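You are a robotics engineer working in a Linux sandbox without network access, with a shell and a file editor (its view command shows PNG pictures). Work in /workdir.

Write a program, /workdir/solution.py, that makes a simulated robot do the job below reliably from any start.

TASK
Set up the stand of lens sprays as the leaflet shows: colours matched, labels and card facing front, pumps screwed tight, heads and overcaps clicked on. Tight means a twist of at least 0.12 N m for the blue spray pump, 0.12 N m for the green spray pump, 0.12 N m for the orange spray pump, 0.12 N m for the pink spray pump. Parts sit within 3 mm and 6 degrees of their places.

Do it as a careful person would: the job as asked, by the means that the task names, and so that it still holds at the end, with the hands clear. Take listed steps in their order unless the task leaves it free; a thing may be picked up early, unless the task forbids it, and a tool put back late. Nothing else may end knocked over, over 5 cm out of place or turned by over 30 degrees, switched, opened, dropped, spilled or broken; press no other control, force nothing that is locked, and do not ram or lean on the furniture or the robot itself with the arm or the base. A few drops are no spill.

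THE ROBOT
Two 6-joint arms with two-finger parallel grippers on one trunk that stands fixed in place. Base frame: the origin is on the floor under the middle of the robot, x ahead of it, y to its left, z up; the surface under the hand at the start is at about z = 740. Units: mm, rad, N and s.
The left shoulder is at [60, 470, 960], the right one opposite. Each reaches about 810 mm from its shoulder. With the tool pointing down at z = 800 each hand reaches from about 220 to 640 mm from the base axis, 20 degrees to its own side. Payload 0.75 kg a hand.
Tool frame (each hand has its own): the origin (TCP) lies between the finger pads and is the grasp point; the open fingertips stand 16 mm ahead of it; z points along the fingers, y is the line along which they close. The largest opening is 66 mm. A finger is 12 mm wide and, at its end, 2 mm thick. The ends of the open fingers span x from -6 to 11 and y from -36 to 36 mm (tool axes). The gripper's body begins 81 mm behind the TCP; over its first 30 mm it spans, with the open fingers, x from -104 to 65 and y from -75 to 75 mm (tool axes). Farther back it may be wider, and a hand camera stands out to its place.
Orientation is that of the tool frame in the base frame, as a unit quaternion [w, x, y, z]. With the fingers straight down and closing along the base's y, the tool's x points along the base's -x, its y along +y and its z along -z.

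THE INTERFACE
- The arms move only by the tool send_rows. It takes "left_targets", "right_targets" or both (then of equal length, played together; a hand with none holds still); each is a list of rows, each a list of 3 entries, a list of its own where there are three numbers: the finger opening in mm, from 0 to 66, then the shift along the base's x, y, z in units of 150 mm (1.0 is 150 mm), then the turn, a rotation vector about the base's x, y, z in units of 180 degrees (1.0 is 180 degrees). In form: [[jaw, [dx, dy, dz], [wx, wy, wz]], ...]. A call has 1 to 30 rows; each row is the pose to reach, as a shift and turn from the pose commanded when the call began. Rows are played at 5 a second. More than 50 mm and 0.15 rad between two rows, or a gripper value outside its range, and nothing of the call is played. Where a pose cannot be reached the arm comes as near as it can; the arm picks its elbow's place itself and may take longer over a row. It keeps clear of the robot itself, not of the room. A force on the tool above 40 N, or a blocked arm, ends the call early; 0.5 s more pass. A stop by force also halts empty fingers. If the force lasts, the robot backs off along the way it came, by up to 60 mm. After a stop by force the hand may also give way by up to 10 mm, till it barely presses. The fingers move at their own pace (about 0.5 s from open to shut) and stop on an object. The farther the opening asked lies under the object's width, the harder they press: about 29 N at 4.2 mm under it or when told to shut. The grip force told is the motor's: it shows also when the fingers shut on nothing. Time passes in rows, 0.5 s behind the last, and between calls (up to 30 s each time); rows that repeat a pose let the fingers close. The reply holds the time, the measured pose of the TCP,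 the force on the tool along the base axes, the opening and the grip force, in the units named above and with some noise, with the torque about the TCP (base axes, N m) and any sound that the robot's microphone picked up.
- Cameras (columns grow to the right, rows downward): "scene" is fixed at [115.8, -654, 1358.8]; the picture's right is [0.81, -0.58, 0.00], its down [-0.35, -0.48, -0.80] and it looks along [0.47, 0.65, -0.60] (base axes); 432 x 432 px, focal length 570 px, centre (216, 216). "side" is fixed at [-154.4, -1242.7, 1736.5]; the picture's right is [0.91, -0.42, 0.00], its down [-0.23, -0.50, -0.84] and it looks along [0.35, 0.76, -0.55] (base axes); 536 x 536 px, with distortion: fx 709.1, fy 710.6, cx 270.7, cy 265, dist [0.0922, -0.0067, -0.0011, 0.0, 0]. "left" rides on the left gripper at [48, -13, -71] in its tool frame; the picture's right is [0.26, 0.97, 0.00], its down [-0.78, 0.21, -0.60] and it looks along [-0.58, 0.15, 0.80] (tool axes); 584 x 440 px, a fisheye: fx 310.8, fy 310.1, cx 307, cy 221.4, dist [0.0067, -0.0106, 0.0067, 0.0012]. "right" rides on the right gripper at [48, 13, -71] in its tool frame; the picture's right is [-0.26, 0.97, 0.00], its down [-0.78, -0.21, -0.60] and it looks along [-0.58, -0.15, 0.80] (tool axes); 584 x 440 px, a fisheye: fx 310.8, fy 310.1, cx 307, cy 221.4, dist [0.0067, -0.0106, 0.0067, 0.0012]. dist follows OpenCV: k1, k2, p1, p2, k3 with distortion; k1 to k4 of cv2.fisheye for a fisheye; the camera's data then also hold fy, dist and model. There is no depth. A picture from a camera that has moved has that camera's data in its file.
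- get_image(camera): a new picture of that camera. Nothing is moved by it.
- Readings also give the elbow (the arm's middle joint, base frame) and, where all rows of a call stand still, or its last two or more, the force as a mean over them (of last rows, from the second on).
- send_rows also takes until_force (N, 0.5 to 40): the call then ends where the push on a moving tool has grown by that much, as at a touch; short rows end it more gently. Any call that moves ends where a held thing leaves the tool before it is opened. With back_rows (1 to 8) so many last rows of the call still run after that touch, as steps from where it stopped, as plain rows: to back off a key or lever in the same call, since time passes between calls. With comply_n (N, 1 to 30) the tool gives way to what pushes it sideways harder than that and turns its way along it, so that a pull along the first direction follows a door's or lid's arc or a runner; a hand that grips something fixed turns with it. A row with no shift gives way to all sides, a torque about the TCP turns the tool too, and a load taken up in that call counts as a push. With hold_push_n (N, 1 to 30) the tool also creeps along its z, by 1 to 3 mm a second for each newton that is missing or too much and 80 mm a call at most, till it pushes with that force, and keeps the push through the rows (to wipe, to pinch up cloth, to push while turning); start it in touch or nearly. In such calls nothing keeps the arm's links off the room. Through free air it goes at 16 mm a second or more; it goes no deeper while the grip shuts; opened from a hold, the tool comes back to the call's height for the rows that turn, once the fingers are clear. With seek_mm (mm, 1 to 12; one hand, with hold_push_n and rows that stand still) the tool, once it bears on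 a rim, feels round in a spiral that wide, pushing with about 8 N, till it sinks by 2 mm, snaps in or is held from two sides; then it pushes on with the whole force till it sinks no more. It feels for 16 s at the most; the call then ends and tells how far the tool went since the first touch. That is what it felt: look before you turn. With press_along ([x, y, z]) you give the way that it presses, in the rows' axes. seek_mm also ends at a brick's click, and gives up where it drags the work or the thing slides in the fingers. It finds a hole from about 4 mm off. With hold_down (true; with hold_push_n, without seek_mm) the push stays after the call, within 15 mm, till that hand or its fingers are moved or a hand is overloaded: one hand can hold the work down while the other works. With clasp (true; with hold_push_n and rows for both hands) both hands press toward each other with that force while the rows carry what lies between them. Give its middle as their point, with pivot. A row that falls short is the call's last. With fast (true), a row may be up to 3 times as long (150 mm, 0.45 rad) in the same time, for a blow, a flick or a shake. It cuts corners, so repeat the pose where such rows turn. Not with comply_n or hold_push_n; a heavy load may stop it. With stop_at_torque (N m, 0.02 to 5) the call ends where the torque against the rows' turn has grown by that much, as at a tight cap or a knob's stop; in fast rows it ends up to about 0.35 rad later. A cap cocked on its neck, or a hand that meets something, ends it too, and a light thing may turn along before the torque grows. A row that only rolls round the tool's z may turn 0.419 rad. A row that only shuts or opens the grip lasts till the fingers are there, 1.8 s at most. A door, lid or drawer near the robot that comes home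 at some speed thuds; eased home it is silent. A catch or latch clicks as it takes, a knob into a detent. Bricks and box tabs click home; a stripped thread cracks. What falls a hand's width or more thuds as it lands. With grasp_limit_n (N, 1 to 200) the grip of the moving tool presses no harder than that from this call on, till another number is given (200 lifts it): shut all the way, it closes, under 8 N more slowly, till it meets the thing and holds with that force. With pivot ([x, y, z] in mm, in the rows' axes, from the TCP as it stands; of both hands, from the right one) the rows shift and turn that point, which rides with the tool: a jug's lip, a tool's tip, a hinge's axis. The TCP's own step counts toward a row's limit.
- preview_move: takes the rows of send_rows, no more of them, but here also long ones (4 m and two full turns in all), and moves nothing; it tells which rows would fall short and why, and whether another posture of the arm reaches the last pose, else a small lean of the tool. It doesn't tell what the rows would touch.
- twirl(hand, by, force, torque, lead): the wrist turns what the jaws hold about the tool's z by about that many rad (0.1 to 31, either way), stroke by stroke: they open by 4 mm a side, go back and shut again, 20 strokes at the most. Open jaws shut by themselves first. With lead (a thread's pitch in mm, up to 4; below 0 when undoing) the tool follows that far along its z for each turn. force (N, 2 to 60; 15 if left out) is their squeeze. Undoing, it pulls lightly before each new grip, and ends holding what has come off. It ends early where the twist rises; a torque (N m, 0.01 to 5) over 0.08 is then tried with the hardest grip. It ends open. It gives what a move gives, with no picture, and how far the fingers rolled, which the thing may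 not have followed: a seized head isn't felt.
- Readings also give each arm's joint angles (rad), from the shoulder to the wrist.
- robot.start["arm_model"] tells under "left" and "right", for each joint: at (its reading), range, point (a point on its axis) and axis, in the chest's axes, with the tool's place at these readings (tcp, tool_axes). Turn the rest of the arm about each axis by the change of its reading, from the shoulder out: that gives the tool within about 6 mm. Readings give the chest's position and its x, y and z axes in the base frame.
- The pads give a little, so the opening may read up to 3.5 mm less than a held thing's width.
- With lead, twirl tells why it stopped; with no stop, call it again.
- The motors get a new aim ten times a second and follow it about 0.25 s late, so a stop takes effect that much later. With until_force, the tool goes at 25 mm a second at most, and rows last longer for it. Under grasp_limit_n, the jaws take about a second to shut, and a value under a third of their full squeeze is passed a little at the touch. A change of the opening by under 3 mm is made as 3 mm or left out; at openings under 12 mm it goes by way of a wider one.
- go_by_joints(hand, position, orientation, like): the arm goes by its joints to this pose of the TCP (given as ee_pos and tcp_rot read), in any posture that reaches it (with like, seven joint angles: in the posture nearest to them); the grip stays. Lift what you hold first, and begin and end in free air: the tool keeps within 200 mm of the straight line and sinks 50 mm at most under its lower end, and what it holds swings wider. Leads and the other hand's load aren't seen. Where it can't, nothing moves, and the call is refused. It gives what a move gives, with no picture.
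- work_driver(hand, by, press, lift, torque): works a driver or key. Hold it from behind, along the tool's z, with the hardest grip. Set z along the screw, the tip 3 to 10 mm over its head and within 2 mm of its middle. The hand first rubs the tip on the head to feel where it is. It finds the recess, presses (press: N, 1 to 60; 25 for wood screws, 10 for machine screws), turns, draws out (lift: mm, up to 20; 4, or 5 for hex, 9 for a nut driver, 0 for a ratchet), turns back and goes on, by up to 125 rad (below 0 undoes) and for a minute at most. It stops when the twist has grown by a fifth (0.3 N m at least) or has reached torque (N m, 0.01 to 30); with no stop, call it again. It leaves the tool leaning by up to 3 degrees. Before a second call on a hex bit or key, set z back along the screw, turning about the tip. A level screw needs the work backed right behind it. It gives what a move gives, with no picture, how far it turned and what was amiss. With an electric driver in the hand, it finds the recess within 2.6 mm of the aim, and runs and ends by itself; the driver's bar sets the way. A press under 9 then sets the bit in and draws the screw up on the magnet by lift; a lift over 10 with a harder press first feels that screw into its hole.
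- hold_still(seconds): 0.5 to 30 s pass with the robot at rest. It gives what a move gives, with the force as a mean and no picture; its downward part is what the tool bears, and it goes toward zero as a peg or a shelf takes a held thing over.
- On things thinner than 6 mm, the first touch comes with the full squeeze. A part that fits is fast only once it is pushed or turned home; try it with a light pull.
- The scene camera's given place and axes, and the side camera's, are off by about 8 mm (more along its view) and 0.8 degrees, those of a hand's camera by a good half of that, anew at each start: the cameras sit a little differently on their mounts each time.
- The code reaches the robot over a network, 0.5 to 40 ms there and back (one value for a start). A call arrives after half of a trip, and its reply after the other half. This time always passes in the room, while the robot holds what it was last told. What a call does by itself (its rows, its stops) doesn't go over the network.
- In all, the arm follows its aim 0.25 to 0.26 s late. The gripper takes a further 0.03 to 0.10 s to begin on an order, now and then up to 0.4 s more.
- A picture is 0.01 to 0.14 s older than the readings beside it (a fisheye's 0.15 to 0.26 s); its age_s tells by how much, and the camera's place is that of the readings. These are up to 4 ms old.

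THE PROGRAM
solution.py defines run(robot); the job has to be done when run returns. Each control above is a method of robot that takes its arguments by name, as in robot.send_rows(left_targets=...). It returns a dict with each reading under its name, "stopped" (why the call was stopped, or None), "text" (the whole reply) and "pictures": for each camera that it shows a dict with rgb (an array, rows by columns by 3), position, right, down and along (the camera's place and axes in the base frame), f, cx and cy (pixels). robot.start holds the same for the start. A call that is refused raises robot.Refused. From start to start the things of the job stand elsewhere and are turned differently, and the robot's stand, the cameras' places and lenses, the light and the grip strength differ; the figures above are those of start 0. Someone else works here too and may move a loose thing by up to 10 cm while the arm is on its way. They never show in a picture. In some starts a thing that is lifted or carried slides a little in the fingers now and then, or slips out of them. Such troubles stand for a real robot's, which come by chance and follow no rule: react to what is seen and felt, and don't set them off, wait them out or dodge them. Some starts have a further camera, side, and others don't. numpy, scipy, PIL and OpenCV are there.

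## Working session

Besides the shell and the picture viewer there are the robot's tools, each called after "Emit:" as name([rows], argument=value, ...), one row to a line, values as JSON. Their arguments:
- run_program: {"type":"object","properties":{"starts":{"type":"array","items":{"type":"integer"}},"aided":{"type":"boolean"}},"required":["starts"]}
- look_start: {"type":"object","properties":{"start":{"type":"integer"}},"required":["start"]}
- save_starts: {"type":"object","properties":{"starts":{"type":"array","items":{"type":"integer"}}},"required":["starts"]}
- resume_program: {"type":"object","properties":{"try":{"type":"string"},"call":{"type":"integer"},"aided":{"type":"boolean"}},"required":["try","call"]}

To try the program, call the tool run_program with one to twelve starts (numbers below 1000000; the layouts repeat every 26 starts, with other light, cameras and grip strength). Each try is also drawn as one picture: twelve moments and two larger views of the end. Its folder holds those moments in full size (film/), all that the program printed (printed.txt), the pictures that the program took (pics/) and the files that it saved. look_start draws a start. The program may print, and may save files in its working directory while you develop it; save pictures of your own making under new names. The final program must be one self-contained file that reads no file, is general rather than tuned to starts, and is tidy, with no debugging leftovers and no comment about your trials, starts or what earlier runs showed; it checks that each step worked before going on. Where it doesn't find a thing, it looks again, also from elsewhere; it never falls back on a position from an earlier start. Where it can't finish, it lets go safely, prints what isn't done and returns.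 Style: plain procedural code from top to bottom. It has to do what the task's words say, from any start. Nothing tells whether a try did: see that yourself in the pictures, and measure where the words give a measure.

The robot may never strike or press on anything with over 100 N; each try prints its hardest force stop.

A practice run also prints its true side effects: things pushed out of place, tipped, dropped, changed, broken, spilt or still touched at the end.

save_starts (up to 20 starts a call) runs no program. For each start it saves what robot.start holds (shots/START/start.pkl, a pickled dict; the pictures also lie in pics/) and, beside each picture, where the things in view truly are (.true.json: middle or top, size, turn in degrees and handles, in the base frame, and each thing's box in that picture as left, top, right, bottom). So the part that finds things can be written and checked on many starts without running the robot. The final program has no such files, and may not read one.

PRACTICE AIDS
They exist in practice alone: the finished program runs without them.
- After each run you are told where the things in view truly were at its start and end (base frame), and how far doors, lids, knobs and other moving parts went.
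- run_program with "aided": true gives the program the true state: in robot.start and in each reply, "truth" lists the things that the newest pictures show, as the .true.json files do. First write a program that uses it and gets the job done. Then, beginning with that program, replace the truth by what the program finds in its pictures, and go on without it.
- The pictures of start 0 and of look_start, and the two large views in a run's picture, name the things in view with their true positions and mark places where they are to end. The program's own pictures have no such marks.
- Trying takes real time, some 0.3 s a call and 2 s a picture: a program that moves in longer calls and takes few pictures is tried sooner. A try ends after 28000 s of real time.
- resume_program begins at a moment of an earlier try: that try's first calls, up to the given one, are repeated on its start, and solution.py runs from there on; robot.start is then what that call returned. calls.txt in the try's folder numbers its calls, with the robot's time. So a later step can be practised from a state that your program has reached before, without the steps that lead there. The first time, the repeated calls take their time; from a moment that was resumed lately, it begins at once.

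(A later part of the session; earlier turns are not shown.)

```bash
cd /workdir && cat src/e_see.py src/f_plan.py
```

```text
# ---------------------------------------------------------------- measuring things in pictures

HUES = {"blue": (222, 32, 0.35), "green": (125, 48, 0.3), "orange": (22, 13, 0.68), "pink": (335, 30, 0.33)}


def ramp(values, middle, width):
    return np.clip((values - middle) / width + 0.5, 0, 1)


def likeness(rgb, paint):
    """How much colours look like a paint, from 0 to 1."""
    hsv = cv2.cvtColor(np.float32(rgb).reshape(-1, 1, 3) / 255, cv2.COLOR_RGB2HSV).reshape(np.shape(rgb))
    hue, strength, light = np.moveaxis(hsv, -1, 0)
    if paint == "dark":
        return ramp(-light, -0.45, 0.2) * ramp(rgb[..., 2] + 14.0 - 0.85 * rgb[..., 0], 0, 14)
    if paint == "shade":
        return -2 * np.log(light + 0.05)
    if paint == "white":
        return ramp(-strength, -0.3, 0.25)
    middle, spread, least = HUES[paint]
    return ramp(spread - np.abs(wrap((hue - middle) * DEG)) / DEG, 0, 8) * ramp(strength, least, 0.14) * ramp(light, 0.1, 0.06)


def outline(view, thing, part, frame):
    """A part's outline as far as it shows: points in the thing's frame, pixels, outward directions."""
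    points, along, first, second = np.moveaxis(part["edges"], 1, 0)
    to_eye = apply(inverse(frame), view["eye"][:3, 3]) - points
    rim = (first * to_eye).sum(1) * (second * to_eye).sum(1) < 0
    points, along, outward = points[rim], along[rim], unit(first + second)[rim]
    across = unit(np.cross(along, to_eye[rim]))
    across *= np.sign((across * outward).sum(1))[:, None]
    points = points + part["rounding"] * (outward[:, 2:] > 0) * (across - outward / (outward * first[rim]).sum(1)[:, None])
    pixels, ahead, outside = (project(view, apply(frame, p)) for p in (points, points + along, points + across))
    normals = unit((ahead - pixels)[:, ::-1] * (1, -1))
    normals *= np.sign((normals * (outside - pixels)).sum(1))[:, None]
    keep = in_picture(view, pixels, 6)
    keep[keep] = in_sight(view, apply(frame, points[keep]), [thing], None if part["paint"] == "shade" else part)
    return points[keep], pixels[keep], normals[keep]


def find_edges(view, pixels, normals, paint, reach):
    """The three likeliest edges along each normal: how many pixels out they lie, and their worth."""
    steps = np.arange(-reach - 4, reach + 4.5)
    spots = pixels[:, None] + steps[:, None] * normals[:, None]
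    line = np.mean([sample(view["rgb"], spots + aside * normals[:, None, ::-1] * (1, -1)) for aside in (-1.2, 0, 1.2)], 0)
    windows = np.lib.stride_tricks.sliding_window_view(line, 7, axis=1)
    step = norm(windows @ np.array([0, 0.35, 0.65, 0, -0.65, -0.35, 0]))
    worth = step ** 2 / (step ** 2 + (0.1 * norm(windows.mean(-1)) + 6) ** 2)
    drop = 0 if paint is None else np.lib.stride_tricks.sliding_window_view(
        likeness(line, paint), 7, axis=1) @ np.array([1, 1, 1, 0, -1, -1, -1]) / 3
    before, peak, after = step[:, :-2], step[:, 1:-1], step[:, 2:]
    worth = (worth * np.clip(0.45 + 0.55 * drop, 0, 1))[:, 1:-1] * (peak >= before) * (peak > after)
    shifts = steps[4:-4] + np.clip(0.5 * (before - after) / np.minimum(before - 2 * peak + after, -1e-3), -0.5, 0.5)
    best = np.argsort(-worth, axis=1)[:, :3]
    return np.take_along_axis(shifts, best, 1), np.take_along_axis(worth, best, 1)


def match_edges(slopes, shifts, worths, spread, guesses, widths):
    """The unknowns that put most outline points on an edge, and the worth of each point's edge."""
    for width in widths:
        misses = shifts - (guesses @ slopes.T)[..., None]
        pulls = worths * np.exp(-0.5 * (misses / width[:, None]) ** 2)
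        chosen = pulls.argmax(2)[..., None]
        pull, miss = (np.take_along_axis(values, chosen, 2)[..., 0] for values in (pulls, misses))
        weighted = slopes.T * (0.6 * pull / width ** 2)[:, None]
        merit = 0.6 * pull.sum(1) - 0.5 * ((guesses / spread) ** 2).sum(1)
        guesses = guesses + np.linalg.solve(weighted @ slopes + np.diag(spread ** -2.0), (
            (weighted * miss[:, None]).sum(2) - guesses / spread ** 2)[..., None])[..., 0]
    return guesses[merit.argmax()], pull[merit.argmax()]


def fit(thing, views, spread, reach=8.0, swivel=0.0):
    """Moves a thing with its riders till their outlines lie on the pictures' edges; returns how well they do.

    spread: how far the pose may be off along and about each axis; swivel: and about the thing's
    own z; reach: how far to look, in mm.
    """
    if not views:
        return 0.0
    begin, middle = thing["pose"], SHAPES[thing["kind"]][0]["middle"]
    parts = [(member, part, inverse(begin) @ member["pose"])
             for member in [thing] + riders(thing) for part in SHAPES[member["kind"]]]
    sizes = np.array([view["focal"][0] / norm(apply(place_of(thing, view), middle) - view["eye"][:3, 3]) for view in views])
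    play_of = [0.1 if view["hand"] == thing.get("hand") or len(views) == 1 else 0.35 for view in views]
    spread = np.maximum(np.r_[spread, swivel, 0.15, np.repeat(play_of, 3)], 1e-6)
    unknown, chance = np.zeros(len(spread)), np.random.default_rng(0)
    for span in (reach, max(reach / 3, 1.5), 1.5):
        lines = [(np.zeros((0, len(spread))), np.zeros((0, 3)), np.zeros((0, 3)), np.zeros(0))]
        for number, view in enumerate(views):
            own = slice(8 + 3 * number, 11 + 3 * number)
            frame = moved(place_of(thing, view), unknown[own])
            carrier = (frame @ inverse(thing["pose"]))[:3, :3]
            for member, part, seat in parts:
                points, pixels, normals = outline(view, member, part, frame @ seat)
                if len(points) < 3:
                    continue
                shifts, worths = find_edges(view, pixels, normals, paint_of(member, part),
                                            int(np.clip(span * sizes[number], 3, 45)))
                points, slope = apply(seat, points), np.zeros((len(points), len(spread)))
                slope[:, own] = np.stack([((project(view, apply(frame, points) + 0.1 * axis) - pixels) * normals).sum(1) * 10
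                                          for axis in np.eye(3)], 1)
                slope[:, :3] = slope[:, own] @ carrier
                slope[:, 3:6] = np.cross((points - middle) @ thing["pose"][:3, :3].T, slope[:, :3])
                slope[:, 6] = slope[:, 3:6] @ thing["pose"][:3, 2]
                shifts, slope[:, 7] = shifts + (slope @ unknown)[:, None], 1
                lines.append((slope, shifts, worths, np.full(len(points), sizes[number])))
        slopes, shifts, worths, scales = (np.concatenate(column) for column in zip(*lines))
        count = int(np.clip(12000 / (len(slopes) + 1), 2, 60)) if span == reach else 1
        guesses = np.tile(unknown, (count, 1))
        guesses[1:, :7] += chance.normal(size=(count - 1, 7)) * spread[:7]
        widths = [np.maximum(scales * span * share, 0.8) for share in (0.3, 0.3, 0.2, 0.12, 0.07, 0.04, 0.04, 0.04)]
        unknown, pull = match_edges(slopes, shifts, worths, spread, guesses, widths)
        rot = spin(unknown[3:6]) @ begin[:3, :3] @ turn(2, unknown[6])
        put(thing, pose(apply(begin, middle) + unknown[:3] - rot @ middle, rot))
    return pull.sum() / max(len(pull), 15)


def find_mount(hand, views):
    """Finds how a camera sits on its hand from the edges of the open fingers."""
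    view = dict(views[0], rgb=np.percentile([v["rgb"] for v in views], 75, axis=0).astype(np.uint8))
    (tip, back, front, _, thick), (root, far_back, far_front, far_inner, far_outer) = FINGER[:2]
    lines = [((back, 0, tip), (far_back, far_inner, root), 14), ((front, thick, tip), (far_front, far_outer, root), 14),
             ((back, 0, tip), (front, 0, tip), 5)]
    points = np.vstack([np.linspace(a, b, count + 2)[1:-1] for a, b, count in lines])
    along = np.vstack([np.tile(unit(np.subtract(b, a)), (count, 1)) for a, b, count in lines])
    points = points + (0, view["hands"][hand][1] / 2, 0)
    points, along = np.vstack([points, points * (1, -1, 1)]) + (0, PAD[1], 0), np.vstack([along, along * (1, -1, 1)])

    def seen(mount, where):
        view["eye"] = pose(view["mount"][:3, 3] + mount[:3], spin(mount[3:6]) @ view["mount"][:3, :3])
        return project(view, where)

    mount, spread = np.zeros(7), np.array([4, 4, 6, 0.008, 0.008, 0.008, 0.2])
    for reach in (40, 25, 12, 6, 3):
        pixels = seen(mount, points)
        normals = unit((seen(mount, points + along) - pixels)[:, ::-1] * (1, -1))
        inside = np.repeat(pixels.reshape(2, -1, 2).mean(1), len(points) // 2, 0)
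        normals *= np.sign(((pixels - inside) * normals).sum(1))[:, None]
        shift, worth = (values[:, 0] for values in find_edges(view, pixels, normals, "dark", reach))
        found = worth > 0.6
        slopes = np.stack([((seen(mount + step, points) - pixels) * normals).sum(1) * 1e4
                           for step in np.eye(7) * 1e-4], 1)[found] + np.eye(7)[6]
        misses = shift[found] + slopes[:, :6] @ mount[:6]
        for _ in range(5):
            weight = 6 / (1 + ((misses - slopes @ mount) / (reach / 3)) ** 2)
            mount = np.linalg.solve((slopes.T * weight) @ slopes + np.diag(spread ** -2.0), (slopes.T * weight) @ misses)
    if (np.abs(misses - slopes @ mount) < 1).sum() < 45:
        raise Failed(f"the fingers are not found in the {hand} camera's pictures")
    STATE["mount"][hand], STATE["lens"][hand] = mount[:6], view


# ---------------------------------------------------------------- keeping clear

def hand_balls(hand, jaw):
    """Points with radii that fill a hand, in its tool frame."""
    balls = []
    for side in (-1, 1):
        for z in (16, 10, 3, -5, -13, -20, -28, -36):
            x0, x1, y0, y1 = (np.interp(-z, -FINGER[:, 0], FINGER[:, k]) for k in range(1, 5))
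            balls += [[x, side * (jaw / 2 + y), z, 0] for x in (x0, (x0 + x1) / 2, x1) for y in (y0, y1)]
        balls += [[x, side * (jaw / 2 + 17), z, 12] for x in (-15, 14) for z in (-48, -66)]
    balls += [[x, y, -95, 16] for x in (-14, 10) for y in np.linspace(-61, 61, 7)]
    balls += [[-4, 0, -125, 35], [-4, 0, -165, 36], [0, 0, -205, 42], [-78, 0, -120, 31], [-45, 0, -122, 16],
              [53, 13 * SIDE[hand], -77, 14], [36, 13 * SIDE[hand], -86, 9]]
    balls = np.array(balls, float)
    return balls + np.outer(0.03 * np.maximum(-balls[:, 2], 0), (0, 0, 0, 1)) + (0, PAD[1], 0, 0)


def arm_balls(hand, q):
    """Places along the forearm, for one or many sets of joint angles."""
    places = linkage(hand, q)[1]
    return places[..., 3:4, :] + np.linspace(0.18, 1, 6)[:, None] * (places[..., 2:3, :] - places[..., 3:4, :])


def outer_points(thing):
    """Points that cover a thing, in its own frame."""
    points = np.vstack([part["edges"][:, 0] for part in SHAPES[thing["kind"]]])
    return points[np.unique((points / 7).round(), axis=0, return_index=True)[1]]


def load_of(hand):
    return next((thing for thing in STATE["things"].values() if thing.get("hand") == hand), None)


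def gaps(points, radii, skip=(), far=40.0):
    """The distance of balls from the nearest thing, up to a limit."""
    gap = np.full(points.shape[:-1], far)
    flat, radii = points.reshape(-1, 3), np.broadcast_to(radii, gap.shape).ravel()
    for thing in STATE["things"].values():
        if among(thing, skip):
            continue
        frame, parts = place_of(thing), SHAPES[thing["kind"]]
        for part in parts[:1] if thing["kind"] in ("card", "stand", "holder") else parts:
            corners = apply(frame, part["corners"])
            near = np.nonzero(np.abs(flat[:, 2] - corners[:, 2].mean()) < np.ptp(corners[:, 2]) / 2 + far + radii)[0]
            near = near[(np.abs(flat[near] - corners.mean(0)).T < np.ptp(corners, axis=0)[:, None] / 2 + far + radii[near]).all(0)]
            planes = part["planes"] @ inverse(frame)
            depth = (flat[near] @ planes[:, :3].T + planes[:, 3]).max(1) - radii[near]
            gap.ravel()[near] = np.minimum(gap.ravel()[near], depth)
    return gap


def clearance(hand, tools, jaw=None, skip=(), loaded=True, alone=False):
    """How far the arm and its load stay from everything else, for many tool poses."""
    balls, load = hand_balls(hand, opening(hand) if jaw is None else jaw), load_of(hand)
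    if load and loaded:
        balls = np.vstack([balls, np.pad(apply(load["pose"], outer_points(load)), ((0, 0), (0, 1)))])
    points = np.concatenate([apply(tools, balls[:, :3]), arm_balls(hand, solve_joints(hand, tools))], 1)
    radii = np.r_[balls[:, 3], np.full(6, 42.0)]
    gap = gaps(points, radii, tuple(skip) + (load,))
    gap = np.minimum(gap, np.maximum(points[..., 0] - 185, points[..., 2] - 870) - radii).min(1)
    if not alone:
        other = OTHER[hand]
        coarse = np.array([[0, 0, -10, 25 + opening(other) / 4], [0, 0, -50, 35 + opening(other) / 4], [0, -45, -92, 42],
                           [0, 45, -92, 42], [45, 0, -80, 28], [-75, 0, -120, 38], [0, 0, -150, 45], [0, 0, -205, 45]])
        centres = np.vstack([apply(tool_pose(other), coarse[:, :3]), arm_balls(other, joints(other))])
        for centre, radius in zip(centres, np.r_[coarse[:, 3], np.full(6, 45.0)]):
            gap = np.minimum(gap, (norm(points - centre) - radii).min(1) - radius - 10)
    return gap


def ways_out(hand, q):
    """First steps from joint angles into the open: none, upward ones, and those that gain the most room."""
    tool, around = forward(hand, q), unit(lattice(*[[-1, 0, 1]] * 3))
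    back = unit((shoulder(hand) - tool[:3, 3]) * (1, 1, 0))
    room = sum(clearance(hand, moved(tool, far * around)) for far in (20, 40, 70)) + 4 * around @ (UP + back)
    room[joint_room(hand, moved(tool, 65 * around)) < 0] = -np.inf
    best, second = 65 * around[np.argsort(-room)[:2]]
    ways = [[45 * UP], [100 * UP + 10 * back], [170 * UP + 50 * back], [70 * UP + 120 * back],
            [best], [second], [best, best + 90 * UP + 50 * back]]
    return [[]] + [list(solve_joints(hand, moved(tool, way))) for way in ways if joint_room(hand, moved(tool, way)).min() > 0]


def route(hand, goal):
    """Joint angles of a clear way to a tool pose, or None."""
    begin, end = joints(hand), solve_joints(hand, goal)
    firsts, lasts = ways_out(hand, begin), ways_out(hand, end)
    ways = [first + last[::-1] + [end] for first in firsts for last in lasts]
    chance = np.random.default_rng(0)
    for _ in range(40):
        via = (begin + end) / 2 + chance.normal((0, -0.35, 0.2, 0, 0, 0), (0.3, 0.25, 0.3, 0.1, 0.4, 0.3))
        if joint_room(hand, forward(hand, via)) > 0:
            ways.append(firsts[chance.integers(len(firsts))] + [via] + lasts[chance.integers(len(lasts))][::-1] + [end])
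    levers, narrow = np.array([600, 600, 450, 150, 200, 100]), None
    for way in sorted(ways, key=lambda way: norm(np.diff([begin] + way, axis=0) * levers).sum()):
        path = np.vstack([[begin]] + [np.linspace(a, b, int(norm((b - a) * levers) / 14) + 2)[1:]
                                      for a, b in zip([begin] + way, way)])
        gap = clearance(hand, forward(hand, path))
        gone = np.r_[0, np.cumsum(norm(np.diff(path, axis=0) * levers))]
        wide, enough = ((gap + 2 >= np.minimum(np.minimum(gap[0] + growth * gone, gap[-1] + growth * (gone[-1] - gone)), room)).all()
                        for growth, room in ((0.1, 22), (0.02, 14)))
        if wide:
            return way
        narrow = narrow or (way if enough else None)
    return narrow


def travel(hand, goal, jaw=None, pace=34.0):
    way = route(hand, goal)
    if way is None:
        raise Failed(f"the {hand} arm finds no clear way")
    for q in way[:-1]:
        drive(hand, [q], pace=pace)
    drive(hand, way[-1:], jaw=jaw, pace=pace, rest=1)
    if STATE["known"][hand]:
        learn_bias(hand)
    else:
        resume(hand)


def park(hand):
    goal = pose((300, -430 * SIDE[hand], 1010), aimed(0, 75 * DEG))
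    if load_of(hand):
        goal = pose((390, -340 * SIDE[hand], 1060), tool_pose(hand)[:3, :3])
    if norm(tool_pose(hand)[:3, 3] - goal[:3, 3]) > 30:
        travel(hand, goal)


def watch(hand, points, things=(), earlier=(), toward=None, away=150, sinking=0.0):
    """Takes a picture of points on things from a new direction, leaving the other hand room for sinking."""
    headings, pitches, aways, slants = (grid.ravel() for grid in np.meshgrid(
        np.arange(-180, 180, 12) * DEG, np.arange(30, 116, 12) * DEG, (115, 150, 200, 270), (0.25, 0.45)))
    rots, middle, lens = aimed(headings, pitches), np.mean(points, 0), STATE["lens"][hand]
    sights = np.c_[-np.sin(slants), np.full(len(slants), -0.1 * SIDE[hand]), np.cos(slants)]
    tools = pose(middle - (rots @ (lens["mount"][:3, 3] + aways[:, None] * sights)[..., None])[..., 0], rots)
    eyes = tools @ lens["mount"]
    backs = unit(eyes[:, :3, 3] - middle)
    cost = 0.6 * norm((solve_joints(hand, tools) - joints(hand)) * (2, 2, 2, 0.6, 0.6, 0.4)) + np.abs(aways - away) / 35
    for view in earlier:
        cost += 20 * np.maximum(np.abs(backs @ unit(view["eye"][:3, 3] - middle)) - 0.45, 0) ** 2
    if toward is not None:
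        cost += 8 * (1 - backs @ unit(np.asarray(toward, float)))
    order = np.argsort(cost)
    order = order[(joint_room(hand, tools[order]) > 0.06) & (tools[order, 2, 3] > MAT_TOP + 100)]
    for part in np.array_split(order, len(order) // 150 + 1):
        part = part[clearance(hand, tools[part]) > 16]
        if len(part) and sinking:
            part = part[clearance(hand, moved(tools[part], sinking * UP)) > 10]
        for k in part:
            view = dict(lens, eye=eyes[k], hands={h: (tools[k] if h == hand else tool_pose(h), opening(h)) for h in HANDS})
            if in_picture(view, project(view, points), 25).all() and in_sight(view, points, things).all() and route(hand, tools[k]):
                travel(hand, tools[k])
                return look(hand)
    return None
```

```bash
cd /workdir && cat src/g_grasp.py src/h_find.py
```

```text
# ---------------------------------------------------------------- choosing grasps
# A grasp is the tool's pose in the frame of the thing. Where no single grasp serves at both
# ends of a move, the thing is set down on the way and taken anew.

# height on the thing, depth between the fingers, width, step between headings, cost
HOLDS = {"bottle": [(50, 4, 33.5, 90, 0), (48, 18, 33.5, 90, 3), (14, 18, 33.5, 90, 5), (70.5, 10.5, 16.5, 15, 5)],
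         "pump": [(9.5, 10, 25, 15, 0)],
         "head": [(10, 10.5, 13.8, 15, 0)],
         "cap": [(14, 9, 22, 15, 0)]}
LIFT = {"bottle": 38, "pump": 72, "head": 22, "cap": 26, "card": 35}


def grasps_for(kind):
    """Grasps with their widths and costs."""
    found = []
    if kind == "card":
        spots = [(y, 158, np.arange(30, 151, 10)) for y in (0, -60, 60)] + [
            (102, 158, np.arange(0, 61, 10)), (-102, 158, np.arange(120, 181, 10))]
        for y, z, pitches in spots:
            for pitch in pitches * DEG:
                for rot in aimed(-90 * DEG, pitch, np.array([0, np.pi])):
                    found.append((pose((0, y, z) - rot @ (PAD + (0, 0, 2)), rot), 3, abs(y) / 15))
    for height, depth, width, step, cost in HOLDS.get(kind, ()):
        for heading in np.arange(0, 360, step) * DEG:
            for rot in aimed(heading, np.arange(-175, 181, 5 if step == 90 or heading % (np.pi / 2) < 0.01 else 10) * DEG):
                if width > 30 or kind != "bottle" or rot[2, 2] < 0:
                    blind = kind == "head" and rot[0, 0] > -0.55
                    found.append((pose(height * UP - rot @ (PAD + (0, 0, depth)), rot), width, cost + 4 * blind))
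    return [np.array(column) for column in zip(*found)]


def backed_off(tools, share=1.0):
    """Where the open hand waits before it closes in on a grasp."""
    return moved(tools, share * (14 * UP - 30 * tools[..., :3, 2]))


def posture_cost(hand, tools, kind):
    """How awkward tool poses are for taking or setting down; infinite where they can't be had."""
    steep, flipped = np.arcsin(np.clip(-tools[..., 2, 2], -1, 1)) / DEG, tools[..., 2, 0] > 0.3
    fair = (np.abs(tools[..., 2, 1]) < 0.12) & (steep > (-5 if kind == "card" else 28))
    room = np.min([joint_room(hand, t) for t in (tools[fair], moved(tools[fair], LIFT[kind] * UP), backed_off(tools[fair]))], 0)
    cost = np.full(fair.shape, np.inf)
    straight = np.maximum(1 - (solve_joints(hand, tools[fair])[:, 2] - JOINT_LOW[2]) / 0.7, 0)
    cost[fair] = np.where(room > 0, 3 * np.maximum(1 - room / 0.3, 0) ** 2 + 4 * straight ** 2 + 10 * straight ** 6, np.inf)
    return cost + ((steep - 58) / (40 if kind == "card" else 18)) ** 2 + 3 * flipped


def crowding_cost(hand, tools, widths, thing, at_rest):
    """The cost of coming near to other things on the way in and out of grasps."""
    cost = np.zeros(len(tools))
    for width in np.unique(widths):
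        own = tools[widths == width]
        ways = np.concatenate([own, backed_off(own, 0.4), backed_off(own)])
        gap = clearance(hand, ways, min(width + (26 if at_rest is None else 12), 66), () if at_rest else (thing,), False,
                        not (at_rest and thing.get("hand")))
        gap = np.minimum(gap.reshape(3, -1).min(0), clearance(hand, moved(own, LIFT[thing["kind"]] * UP), width, (thing,), False, True))
        gap -= 4 * (thing["kind"] == "card")
        cost[widths == width] = np.where(gap > -2, 2 * np.maximum(1 - gap / 4, 0) + 30 * np.maximum(0.5 - gap, 0), np.inf)
    return cost


def resting(kind, place, rot):
    """The pose of a thing that rests, turned so, with its middle over a place."""
    parts = SHAPES[kind]
    low = min((part["corners"] @ rot.T)[:, 2].min() for part in parts)
    return pose(np.asarray(place) - (rot @ parts[0]["middle"]) * (1, 1, 0) - low * UP, rot)


def free_spots(thing, count=6):
    """Places on the mat with room around them."""
    grid = np.array([(x, y, 0) for x in np.arange(-160, 70, 15) for y in np.arange(-250, 251, 15)], float)
    spots = apply(STATE["things"]["mat", None]["pose"], grid)
    room = gaps(spots + 12 * UP, 0, (thing, STATE["things"]["mat", None]), 90.0)
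    merit, chosen = room - 0.12 * np.abs(spots[:, 1]) - 0.1 * np.abs(spots[:, 0] - 400), []
    merit[room < (45 if thing["kind"] == "bottle" else 28)] = -np.inf
    while len(chosen) < count and merit.max() > -np.inf:
        chosen.append(spots[merit.argmax()])
        merit[norm(spots - chosen[-1]) < 75] = -np.inf
    return chosen


def is_upright(thing):
    return place_of(thing)[2, 2] > 0.9


def turned(frame, step):
    """A pose turned about its own z in all steps of so many degrees."""
    return list(frame @ pose(rot=turn(2, np.arange(0, 360, step) * DEG)))


def way_stations(thing):
    """Poses in which a thing may be set down on the mat on its way."""
    kind, stations = thing["kind"], []
    rots = [] if kind == "pump" else [np.eye(3)]
    if kind == "pump" or not is_upright(thing):
        rots += list(turn(1, np.pi / 2) @ turn(2, np.arange(4) * np.pi / 2))
    for spot in free_spots(thing):
        stations += [resting(kind, spot, turn(2, yaw) @ rot) for rot in rots for yaw in np.arange(0, 360, 30) * DEG]
    return stations


def plan_move(thing, goals, stations=(), hands=HANDS):
    """The first leg of the best way to a goal: hand, grasp, width, both end poses, and whether it ends there."""
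    kind, frame = thing["kind"], place_of(thing)
    middle = apply(frame, SHAPES[kind][0]["middle"])
    askew = np.array({"bottle": [0, -7, 7, -14, 14, -21, 21, -28, 28, -35, 35], "card": [0, 4, 8, 11, 14, 17, 20]}.get(kind, [0]))
    askew = askew[:1] if thing.get("hand") else askew
    starts = [pose(middle) @ pose(rot=turn(2, angle * DEG)) @ pose(-middle) @ frame for angle in askew]
    grasps, widths, extra = grasps_for(kind)
    poses = np.array(starts + list(goals) + list(stations))
    tools = poses[:, None] @ grasps
    if kind == "card":
        tools[:len(starts), :, :3, 3] = tools[0, :, :3, 3]
    cost = np.hstack([posture_cost(hand, tools, kind) + extra / 2 + (0 if hand in hands and not load_of(hand) else np.inf) for hand in HANDS])
    first, last = len(starts), len(starts) + len(goals)
    cost[:first] += (np.abs(askew) / 1.6)[:, None]
    checked = np.zeros(len(poses), bool)
    while True:
        onward = np.where((np.arange(len(poses)) >= first) & (np.arange(len(poses)) < last), 0, np.inf)
        for _ in range(4):
            by_grasp = (cost + onward[:, None]).min(0)
            onward[last:] = (cost[last:] + by_grasp).min(1) + 7
        if not np.isfinite((cost[:first] + by_grasp).min()):
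            return None
        rows, columns = [(cost[:first] + by_grasp).min(1).argmin()], []
        while not first <= rows[-1] < last:
            columns.append((cost[rows[-1]] + by_grasp).argmin())
            rows.append((cost[:, columns[-1]] + onward).argmin())
        if checked[rows].all():
            break
        for row in np.array(rows)[~checked[rows]]:
            checked[row] = True
            for hand, part in zip(HANDS, np.split(cost[row], 2)):
                fair = np.isfinite(part)
                part[fair] += crowding_cost(hand, tools[row, fair], widths[fair], thing, None if 0 < row < first else row == 0)
    number, k = divmod(columns[0], len(grasps))
    STATE["dbg"] = [(HANDS[c // len(grasps)], widths[c % len(grasps)], [(np.round(np.array([np.arctan2(t[1, 2], t[0, 2]), np.arcsin(-t[2, 2])]) / DEG).tolist(), "F" * int(t[2, 0] > .3), round(float(cost[r, c]), 1)) for r in rows[i:i + 2] for t in [tools[r, c % len(grasps)]]]) for i, c in enumerate(columns)], askew[rows[0]]
    return {"hand": HANDS[number], "grasp": grasps[k], "width": widths[k], "take": inverse(frame) @ tools[rows[0], k],
            "goal": poses[rows[1]], "last": rows[1] < last, "askew": rows[0] > 0}


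# ---------------------------------------------------------------- finding things
# Colour votes from all pictures give likely places; there each way of resting is tried against
# the colours and then the edges. Label, nozzle and opening tell which way round a thing is.

MAT_TOP = 749.0
SURVEY = [(300, 330, 950, 0, 100, 0), (420, 340, 940, -35, 80, 25), (490, 210, 970, -35, 55, -25),
          (470, 60, 960, -15, 60, 35), (400, -30, 960, -45, 70, 0), (370, 30, 930, -30, 95, -25),
          (290, 130, 1010, 5, 75, 20), (270, 0, 930, -15, 105, 40), (400, 170, 930, -5, 85, -50),
          (330, 230, 910, -30, 60, 0), (430, 270, 1010, 0, 95, 0)]


def lattice(*axes):
    return np.stack(np.meshgrid(*axes, indexing="ij"), -1).reshape(-1, len(axes)).astype(float)


def ring(radius, count=12):
    return radius * turn(2, np.arange(count) * 2 * np.pi / count)[:, :, 0]


def hollow(radius):
    return np.vstack([ring(radius * share) for share in (0.3, 0.55, 0.75)]), ring(radius * 0.95), -UP, False


# points on a mark, points beside it, the way it faces, and whether it is white (or a dark hollow)
MARKS_OF = {"bottle": [(lattice([-16.7], [-9, -3, 3, 9], [27, 33, 49, 56]), lattice([-16.7], [-9, 0, 9], [14, 19]),
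                        -np.eye(3)[0], True)],
            "head": [(lattice([-6.8], [-0.8, 0, 0.8], [8.7, 9.5, 10.3]),
                      np.array([(-5.4, -3.9, 9), (-6.4, 4, 9), (-5.4, -3.9, 7), (-6.4, 4, 7), (-6.6, 0, 4.5)]),
                      -np.eye(3)[0], True)],
            "cap": [hollow(11)]}


def name_of(thing):
    return " ".join(filter(None, (thing["colour"], thing["kind"])))


def middle_of(thing):
    return apply(place_of(thing), SHAPES[thing["kind"]][0]["middle"])


def has_heading(thing):
    return thing["kind"] not in ("pump", "cap") or abs(place_of(thing)[2, 2]) < 0.9


def survey():
    """Takes pictures from many postures and calibrates arms and cameras with them."""
    views = []
    for hand in HANDS:
        park(OTHER[hand])
        side, own = -SIDE[hand], []
        for x, y, z, heading, pitch, roll in SURVEY:
            travel(hand, pose((x, side * y - 30 * (side < 0), z), aimed(side * heading * DEG, pitch * DEG, side * roll * DEG)))
            own.append(look(hand))
        find_mount(hand, own)
        views += own
    for view in views:
        place_view(view, STATE["offset"][view["hand"]], STATE["mount"][view["hand"]])
    calibrate(views)
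    return views


def on_furniture(points):
    """The places on table, mat, stand or rack that lie under points."""
    floor = np.full(len(points), -np.inf)
    for kind in FIXED:
        frame = STATE["things"][kind, None]["pose"]
        for part in SHAPES[kind]:
            local = apply(inverse(frame), points) * (1, 1, 0) + part["middle"] * UP
            inside = (local @ part["planes"][:, :3].T + part["planes"][:, 3]).max(1) < 0
            floor[inside] = np.maximum(floor[inside], frame[2, 3] + part["corners"][:, 2].max())
    return np.c_[points[:, :2], floor]


def painted(view, points, paint):
    pixels = project(view, points)
    return likeness(sample(view["rgb"], pixels), paint) * in_picture(view, pixels)


def votes(views, points, paint):
    """The share of the pictures with a clear sight of each point that show a paint there."""
    shown = np.array([in_picture(view, project(view, points)) & in_sight(view, points, paint=paint) for view in views])
    return (shown * [painted(view, points, paint) for view in views]).sum(0) / (shown.sum(0) + 0.15 * len(views) ** 0.7)


def best_views(thing, views, count=7):
    """The nearest pictures that show most of a thing."""
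    points, merits = outer_points(thing), []
    for view in views:
        own = apply(place_of(thing, view), points)
        share = (in_picture(view, project(view, own), 4) & in_sight(view, own, [thing])).mean()
        merits.append(share ** 2 / norm(own.mean(0) - view["eye"][:3, 3]) * (share > 0.3))
    return [views[k] for k in np.argsort(merits)[::-1][:count] if merits[k] > 0]


def colour_match(thing, views, frames=None):
    """For poses of a thing: the share of it that shows in its colour, and that of its surroundings."""
    parts = [part for part in SHAPES[thing["kind"]] if part["paint"] == "own"]
    points = np.vstack([part["corners"][::5] for part in parts])
    middle, half = (points.min(0) + points.max(0)) / 2, np.ptp(points, axis=0) / 2
    shells = [middle + (points - middle) * (1 + grow / half) for grow in (-1.8, 3.5)]
    sums = np.zeros((2, 1 if frames is None else len(frames), 2))
    for view in views:
        own = place_of(thing, view)[None] if frames is None else frames
        for total, shell in zip(sums, shells):
            world = apply(own, shell).reshape(-1, 3)
            shown = in_picture(view, project(view, world))
            if len(own) == 1:
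                shown &= in_sight(view, world, [thing], paint=thing["colour"])
            total += np.stack([painted(view, world, thing["colour"]) * shown, shown], 1).reshape(len(own), -1, 2).sum(1)
    return sums[..., 0] / (sums[..., 1] + 0.15 * len(points))


def mark_shown(thing, views, frame):
    """How strongly the pictures speak for (above 0) or against a thing's mark being where a pose has it."""
    total = 0.0
    for on, beside, facing, white in MARKS_OF[thing["kind"]]:
        for view in views:
            world, sight = apply(frame, np.vstack([on, beside])), view["eye"][:3, 3] - apply(frame, on.mean(0))
            weight = np.clip(unit(sight) @ frame[:3, :3] @ facing - 0.15, 0, 0.45) * min(700 / norm(sight), 4)
            if weight and in_picture(view, project(view, world)).all() and in_sight(view, world, [thing]).all():
                rgb = sample(view["rgb"], project(view, world)) + 12.0
                inner, outer = np.split(np.log(rgb.min(1)) if white else -np.log(rgb.max(1)), [len(on)])
                contrast = inner.mean() - np.median(outer) if white else np.percentile(inner, 80) - np.median(outer)
                total += weight * np.clip(contrast / (0.2 if white else 0.3) - 1, -1, 1.5)
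    return total


def orient(thing, views):
    """Turns a thing the way round that its mark shows; returns the way to look from if that is in doubt."""
    kind, middle = thing["kind"], SHAPES[thing["kind"]][0]["middle"]
    if kind not in MARKS_OF:
        return None
    rots = turn(0, np.array([0, np.pi])) if kind == "cap" else turn(2, np.arange(0, 360, 90 if kind == "bottle" else 10) * DEG)
    frames = thing["pose"] @ pose(middle - rots @ middle, rots)
    shown = np.array([mark_shown(thing, views, frame) for frame in frames])
    facings = frames[:, :3, :3] @ MARKS_OF[kind][0][2]
    best = shown.argmax()
    rivals = np.where(facings @ facings[best] < 0.6, shown, -np.inf)
    thing["pose"] = frames[best]
    STATE["dbg"] = (shown[best], rivals.max())
    if shown[best] - rivals.max() > 1 and shown[best] > (0.5 if kind == "head" else -0.5):
        return None
    unsure = (shown > shown[best] - 1) & (facings[:, 2] > -0.5)
    return facings[np.argmax(np.where(unsure, -np.abs(shown) - 0.2 * facings[:, 0], -np.inf))]


def resting_turns(kind, raised):
    yaws = turn(2, np.arange(0, 360, 15) * DEG)
    standing, lying = {"bottle": (6, 24), "pump": (1, 0) if raised else (0, 24), "head": (1, 0), "cap": (1, 12)}[kind]
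    return np.vstack([yaws[:standing], yaws[:lying] @ turn(1, np.pi / 2)])


def find(sought, views):
    """Looks for a loose thing in pictures; tells whether it is found."""
    kind, colour = sought["kind"], sought["colour"]
    STATE["things"].pop((kind, colour), None)
    if not views:
        return False
    grid = on_furniture(apply(STATE["things"]["mat", None]["pose"], lattice(np.arange(-225, 285, 3.5), np.arange(-330, 325, 3.5), [0])))
    grid = grid[grid[:, 2] < MAT_TOP + (40 if kind == "bottle" else 70)]
    grid = grid[np.argsort(-sum(painted(view, grid + 5 * UP, colour) for view in views))[:2500]]
    score, tried = votes(views, grid + 5 * UP, colour), []
    while len(tried) < 30 and score.max() > 0.35:
        peak = grid[score.argmax()]
        near = (norm(grid - peak) < 45) & (score > 0.6 * score.max()) & (grid[:, 2] == peak[2])
        blob = connected_components(norm(grid[near, None] - grid[near]) < 6)[1]
        spot = grid[near][blob == blob[score[near].argmax()]].mean(0)
        score[norm(grid - peak) < 22] = 0
        raised = spot[2] > MAT_TOP + 40
        rots = resting_turns(kind, raised)
        frames = np.array([pose(spot, rot) if kind == "pump" and rot[2, 2] > 0.9 else resting(kind, spot, rot) for rot in rots])
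        thing = {"kind": kind, "colour": colour, "pose": frames[0]}
        seen = best_views(thing, views, 5)
        shifts = lattice([-2, -1, 0, 1, 2], [-2, -1, 0, 1, 2], [0]) * (5 if kind == "bottle" else 2.5)
        trials = moved(frames[:, None], shifts).reshape(-1, 4, 4)
        inner, outer = colour_match(thing, seen, trials)
        merit = (inner - 0.6 * outer) * (0.8 if raised != (kind == "pump") else 1)
        if kind == "pump" and not raised and seen:
            tube = apply(trials, lattice([0], [0], np.arange(-45, -4, 5))).reshape(-1, 3)
            merit += 0.6 * inner * np.mean([painted(view, tube, "white") for view in seen], 0).reshape(len(trials), -1).mean(1)
        for upright in (True, False):
            own = np.where((trials[:, 2, 2] > 0.9) == upright, merit, -1)
            tried.append((own.max(), trials[own.argmax()], seen))
    found = []
    for merit, frame, seen in sorted(tried, key=lambda trial: -trial[0])[:4]:
        if merit > 0.2:
            thing = {"kind": kind, "colour": colour, "pose": frame}
            edges = fit(thing, seen, [4, 4, 1.5, 0, 0, 0.2 * has_heading(thing)])
            inner, outer = colour_match(thing, seen)[:, 0]
            found.append((edges + inner - 0.6 * outer, edges, inner, thing, outer, merit))
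    STATE["dbg"] = [np.array([f[0], f[1], f[2], f[4], f[5]]) for f in sorted(found, key=lambda f: -f[0])[:2]]
    _, edges, inner, thing = max(found, key=lambda trial: trial[0], default=(0, 0, 0, None))[:4]
    if edges < 0.2 or inner < 0.55 or edges + inner < 0.9:
        return False
    STATE["things"][kind, colour] = sought
    sought.update(pose=thing["pose"], hand=None, base=None)
    return True


def view_of(points, things=(), earlier=(), toward=None, away=150):
    """A picture of points by the free hand that is better placed for it, or None."""
    for hand in sorted(HANDS, key=lambda hand: norm(shoulder(hand) - points[0])):
        if not load_of(hand):
            if not load_of(OTHER[hand]):
                park(OTHER[hand])
            view = watch(hand, points, things, earlier, toward, away)
            if view:
                return view
    return None


def search(thing, views):
    """Looks over ever more of the table, outward from where a thing was thought to be, till it is found."""
    spots = on_furniture(apply(STATE["things"]["mat", None]["pose"], lattice(np.arange(-200, 270, 30), np.arange(-300, 301, 30), [0])))
    spots = spots[spots[:, 2] < MAT_TOP + 70] + 10 * UP
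    spots = spots[gaps(spots, 0) > 0]
    spots = spots[np.argsort(norm(spots - middle_of(thing)))]
    for _ in range(25):
        for view in views:
            spots = spots[~(in_picture(view, project(view, spots), 20) & in_sight(view, spots) & (norm(spots - view["eye"][:3, 3]) < 400))]
        if not len(spots):
            break
        view, spots = view_of(spots[:1], toward=UP, away=250), spots[1:]
        if view:
            views.append(view)
            if find(thing, views):
                return
    raise Failed(f"the {name_of(thing)} is not found")


def inspect(thing):
    """Makes sure by fresh pictures where a thing is and which way round."""
    views, toward = [], None
    for _ in range(5):
        view = view_of(middle_of(thing)[None], [thing], views, toward, 150 if views else 220)
        views += [view] if view else []
        if (thing.get("base") or thing["kind"] == "card") and fit_resting(thing, views, 3, 3) > 0.2:
            thing["sure"] = True
            return
        if thing["kind"] == "card":
            raise Failed("the card is not where it was")
        if not find(thing, views):
            search(thing, views)
        toward, asked = orient(thing, views), toward
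        note("inspect", name_of(thing), middle_of(thing), thing["pose"][:3, 0], thing["pose"][2, 2], toward, STATE["dbg"])
        thing["sure"] = toward is None
        if (thing["sure"] or (asked is not None and toward @ asked > 0.9)) and len(best_views(thing, views)) > 1:
            break
    fit_resting(thing, best_views(thing, views), 2)


def find_all(views):
    """Finds the kit and its parts; a part that is not found is first sought behind the card."""
    find_kit(views)
    hidden = STATE["things"]["card", None]["pose"] @ pose((70, 0, 0))
    parts = {(kind, colour): {"kind": kind, "colour": colour, "pose": hidden, "sure": False}
             for kind in ("pump", "bottle", "cap", "head") for colour in COLOURS}
    for thing in [thing for thing in parts.values() if find(thing, views)]:
        seen = best_views(thing, views)
        thing["sure"] = orient(thing, views) is None and len(seen) > 2
        fit(thing, seen, [2, 2, 1.5, 0, 0, 0.1 * has_heading(thing)], 4)
    for key, thing in parts.items():
        if key not in STATE["things"]:
            attempt(inspect, thing, 1)
    return parts


def find_stand(views):
    """The pose of the dark block that is the stand."""
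    xs, ys = np.arange(330, 740, 5), np.arange(-330, 330, 5)
    dark = votes(views, lattice(xs, ys, [MAT_TOP + 30]), "dark").reshape(len(xs), len(ys)).astype(np.float32)
    trials = []
    for yaw in np.arange(-45, 46, 3) * DEG:
        local = np.abs(lattice(np.arange(-160, 161, 5), np.arange(-170, 171, 5), [0]) @ turn(2, yaw))[:, :2] - (45, 135)
        inside, around = local.max(1) < 0, np.abs(local.max(1) - 18) < 12
        match = cv2.filter2D(dark, -1, (inside / inside.sum() - around / around.sum()).reshape(65, -1))
        i, j = np.unravel_index(match.argmax(), match.shape)
        trials.append((match.max(), xs[i], ys[j], yaw))
    match, x, y, yaw = max(trials)
    stand = {"kind": "stand", "colour": None, "pose": pose((x, y, MAT_TOP), turn(2, yaw))}
    if match < 0.25 or fit(stand, best_views(stand, views, 10), [6, 6, 2, 0, 0, 0.04], 12) < 0.15:
        raise Failed("the stand is not found")
    return stand["pose"]


def check_stand():
    """Looks whether the stand is where it was, and finds it anew if not."""
    stand = STATE["things"]["stand", None]
    middle = middle_of(stand)[None] + 20 * UP
    views = list(filter(None, [view_of(middle, [stand] + riders(stand), toward=(-0.5, 0, 1), away=270)]))
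    if not views or fit_resting(stand, views, 4, 1.5) > 0.3:
        return
    views += filter(None, [view_of(middle + (0, side, 90), [stand] + riders(stand), toward=(-100, side, 200), away=270)
                           for side in (-120, 120)])
    del STATE["things"]["stand", None]
    try:
        put(stand, find_stand(views))
    finally:
        STATE["things"]["stand", None] = stand


def find_kit(views):
    """Finds the stand, and with it the mat and the fixtures; then the card in its holder."""
    frame = find_stand(views)
    STATE["things"].update({(kind, None): {"kind": kind, "colour": None, "pose": frame} for kind in FIXED})
    card = {"kind": "card", "colour": None, "sure": True, "pose": frame @ pose(GROOVE)}
    if fit(card, best_views(card, views, 8), [4, 4, 2, 0, 0.05, 0.02]) < 0.2:
        raise Failed("the card is not found")
    STATE["things"]["card", None] = card
```

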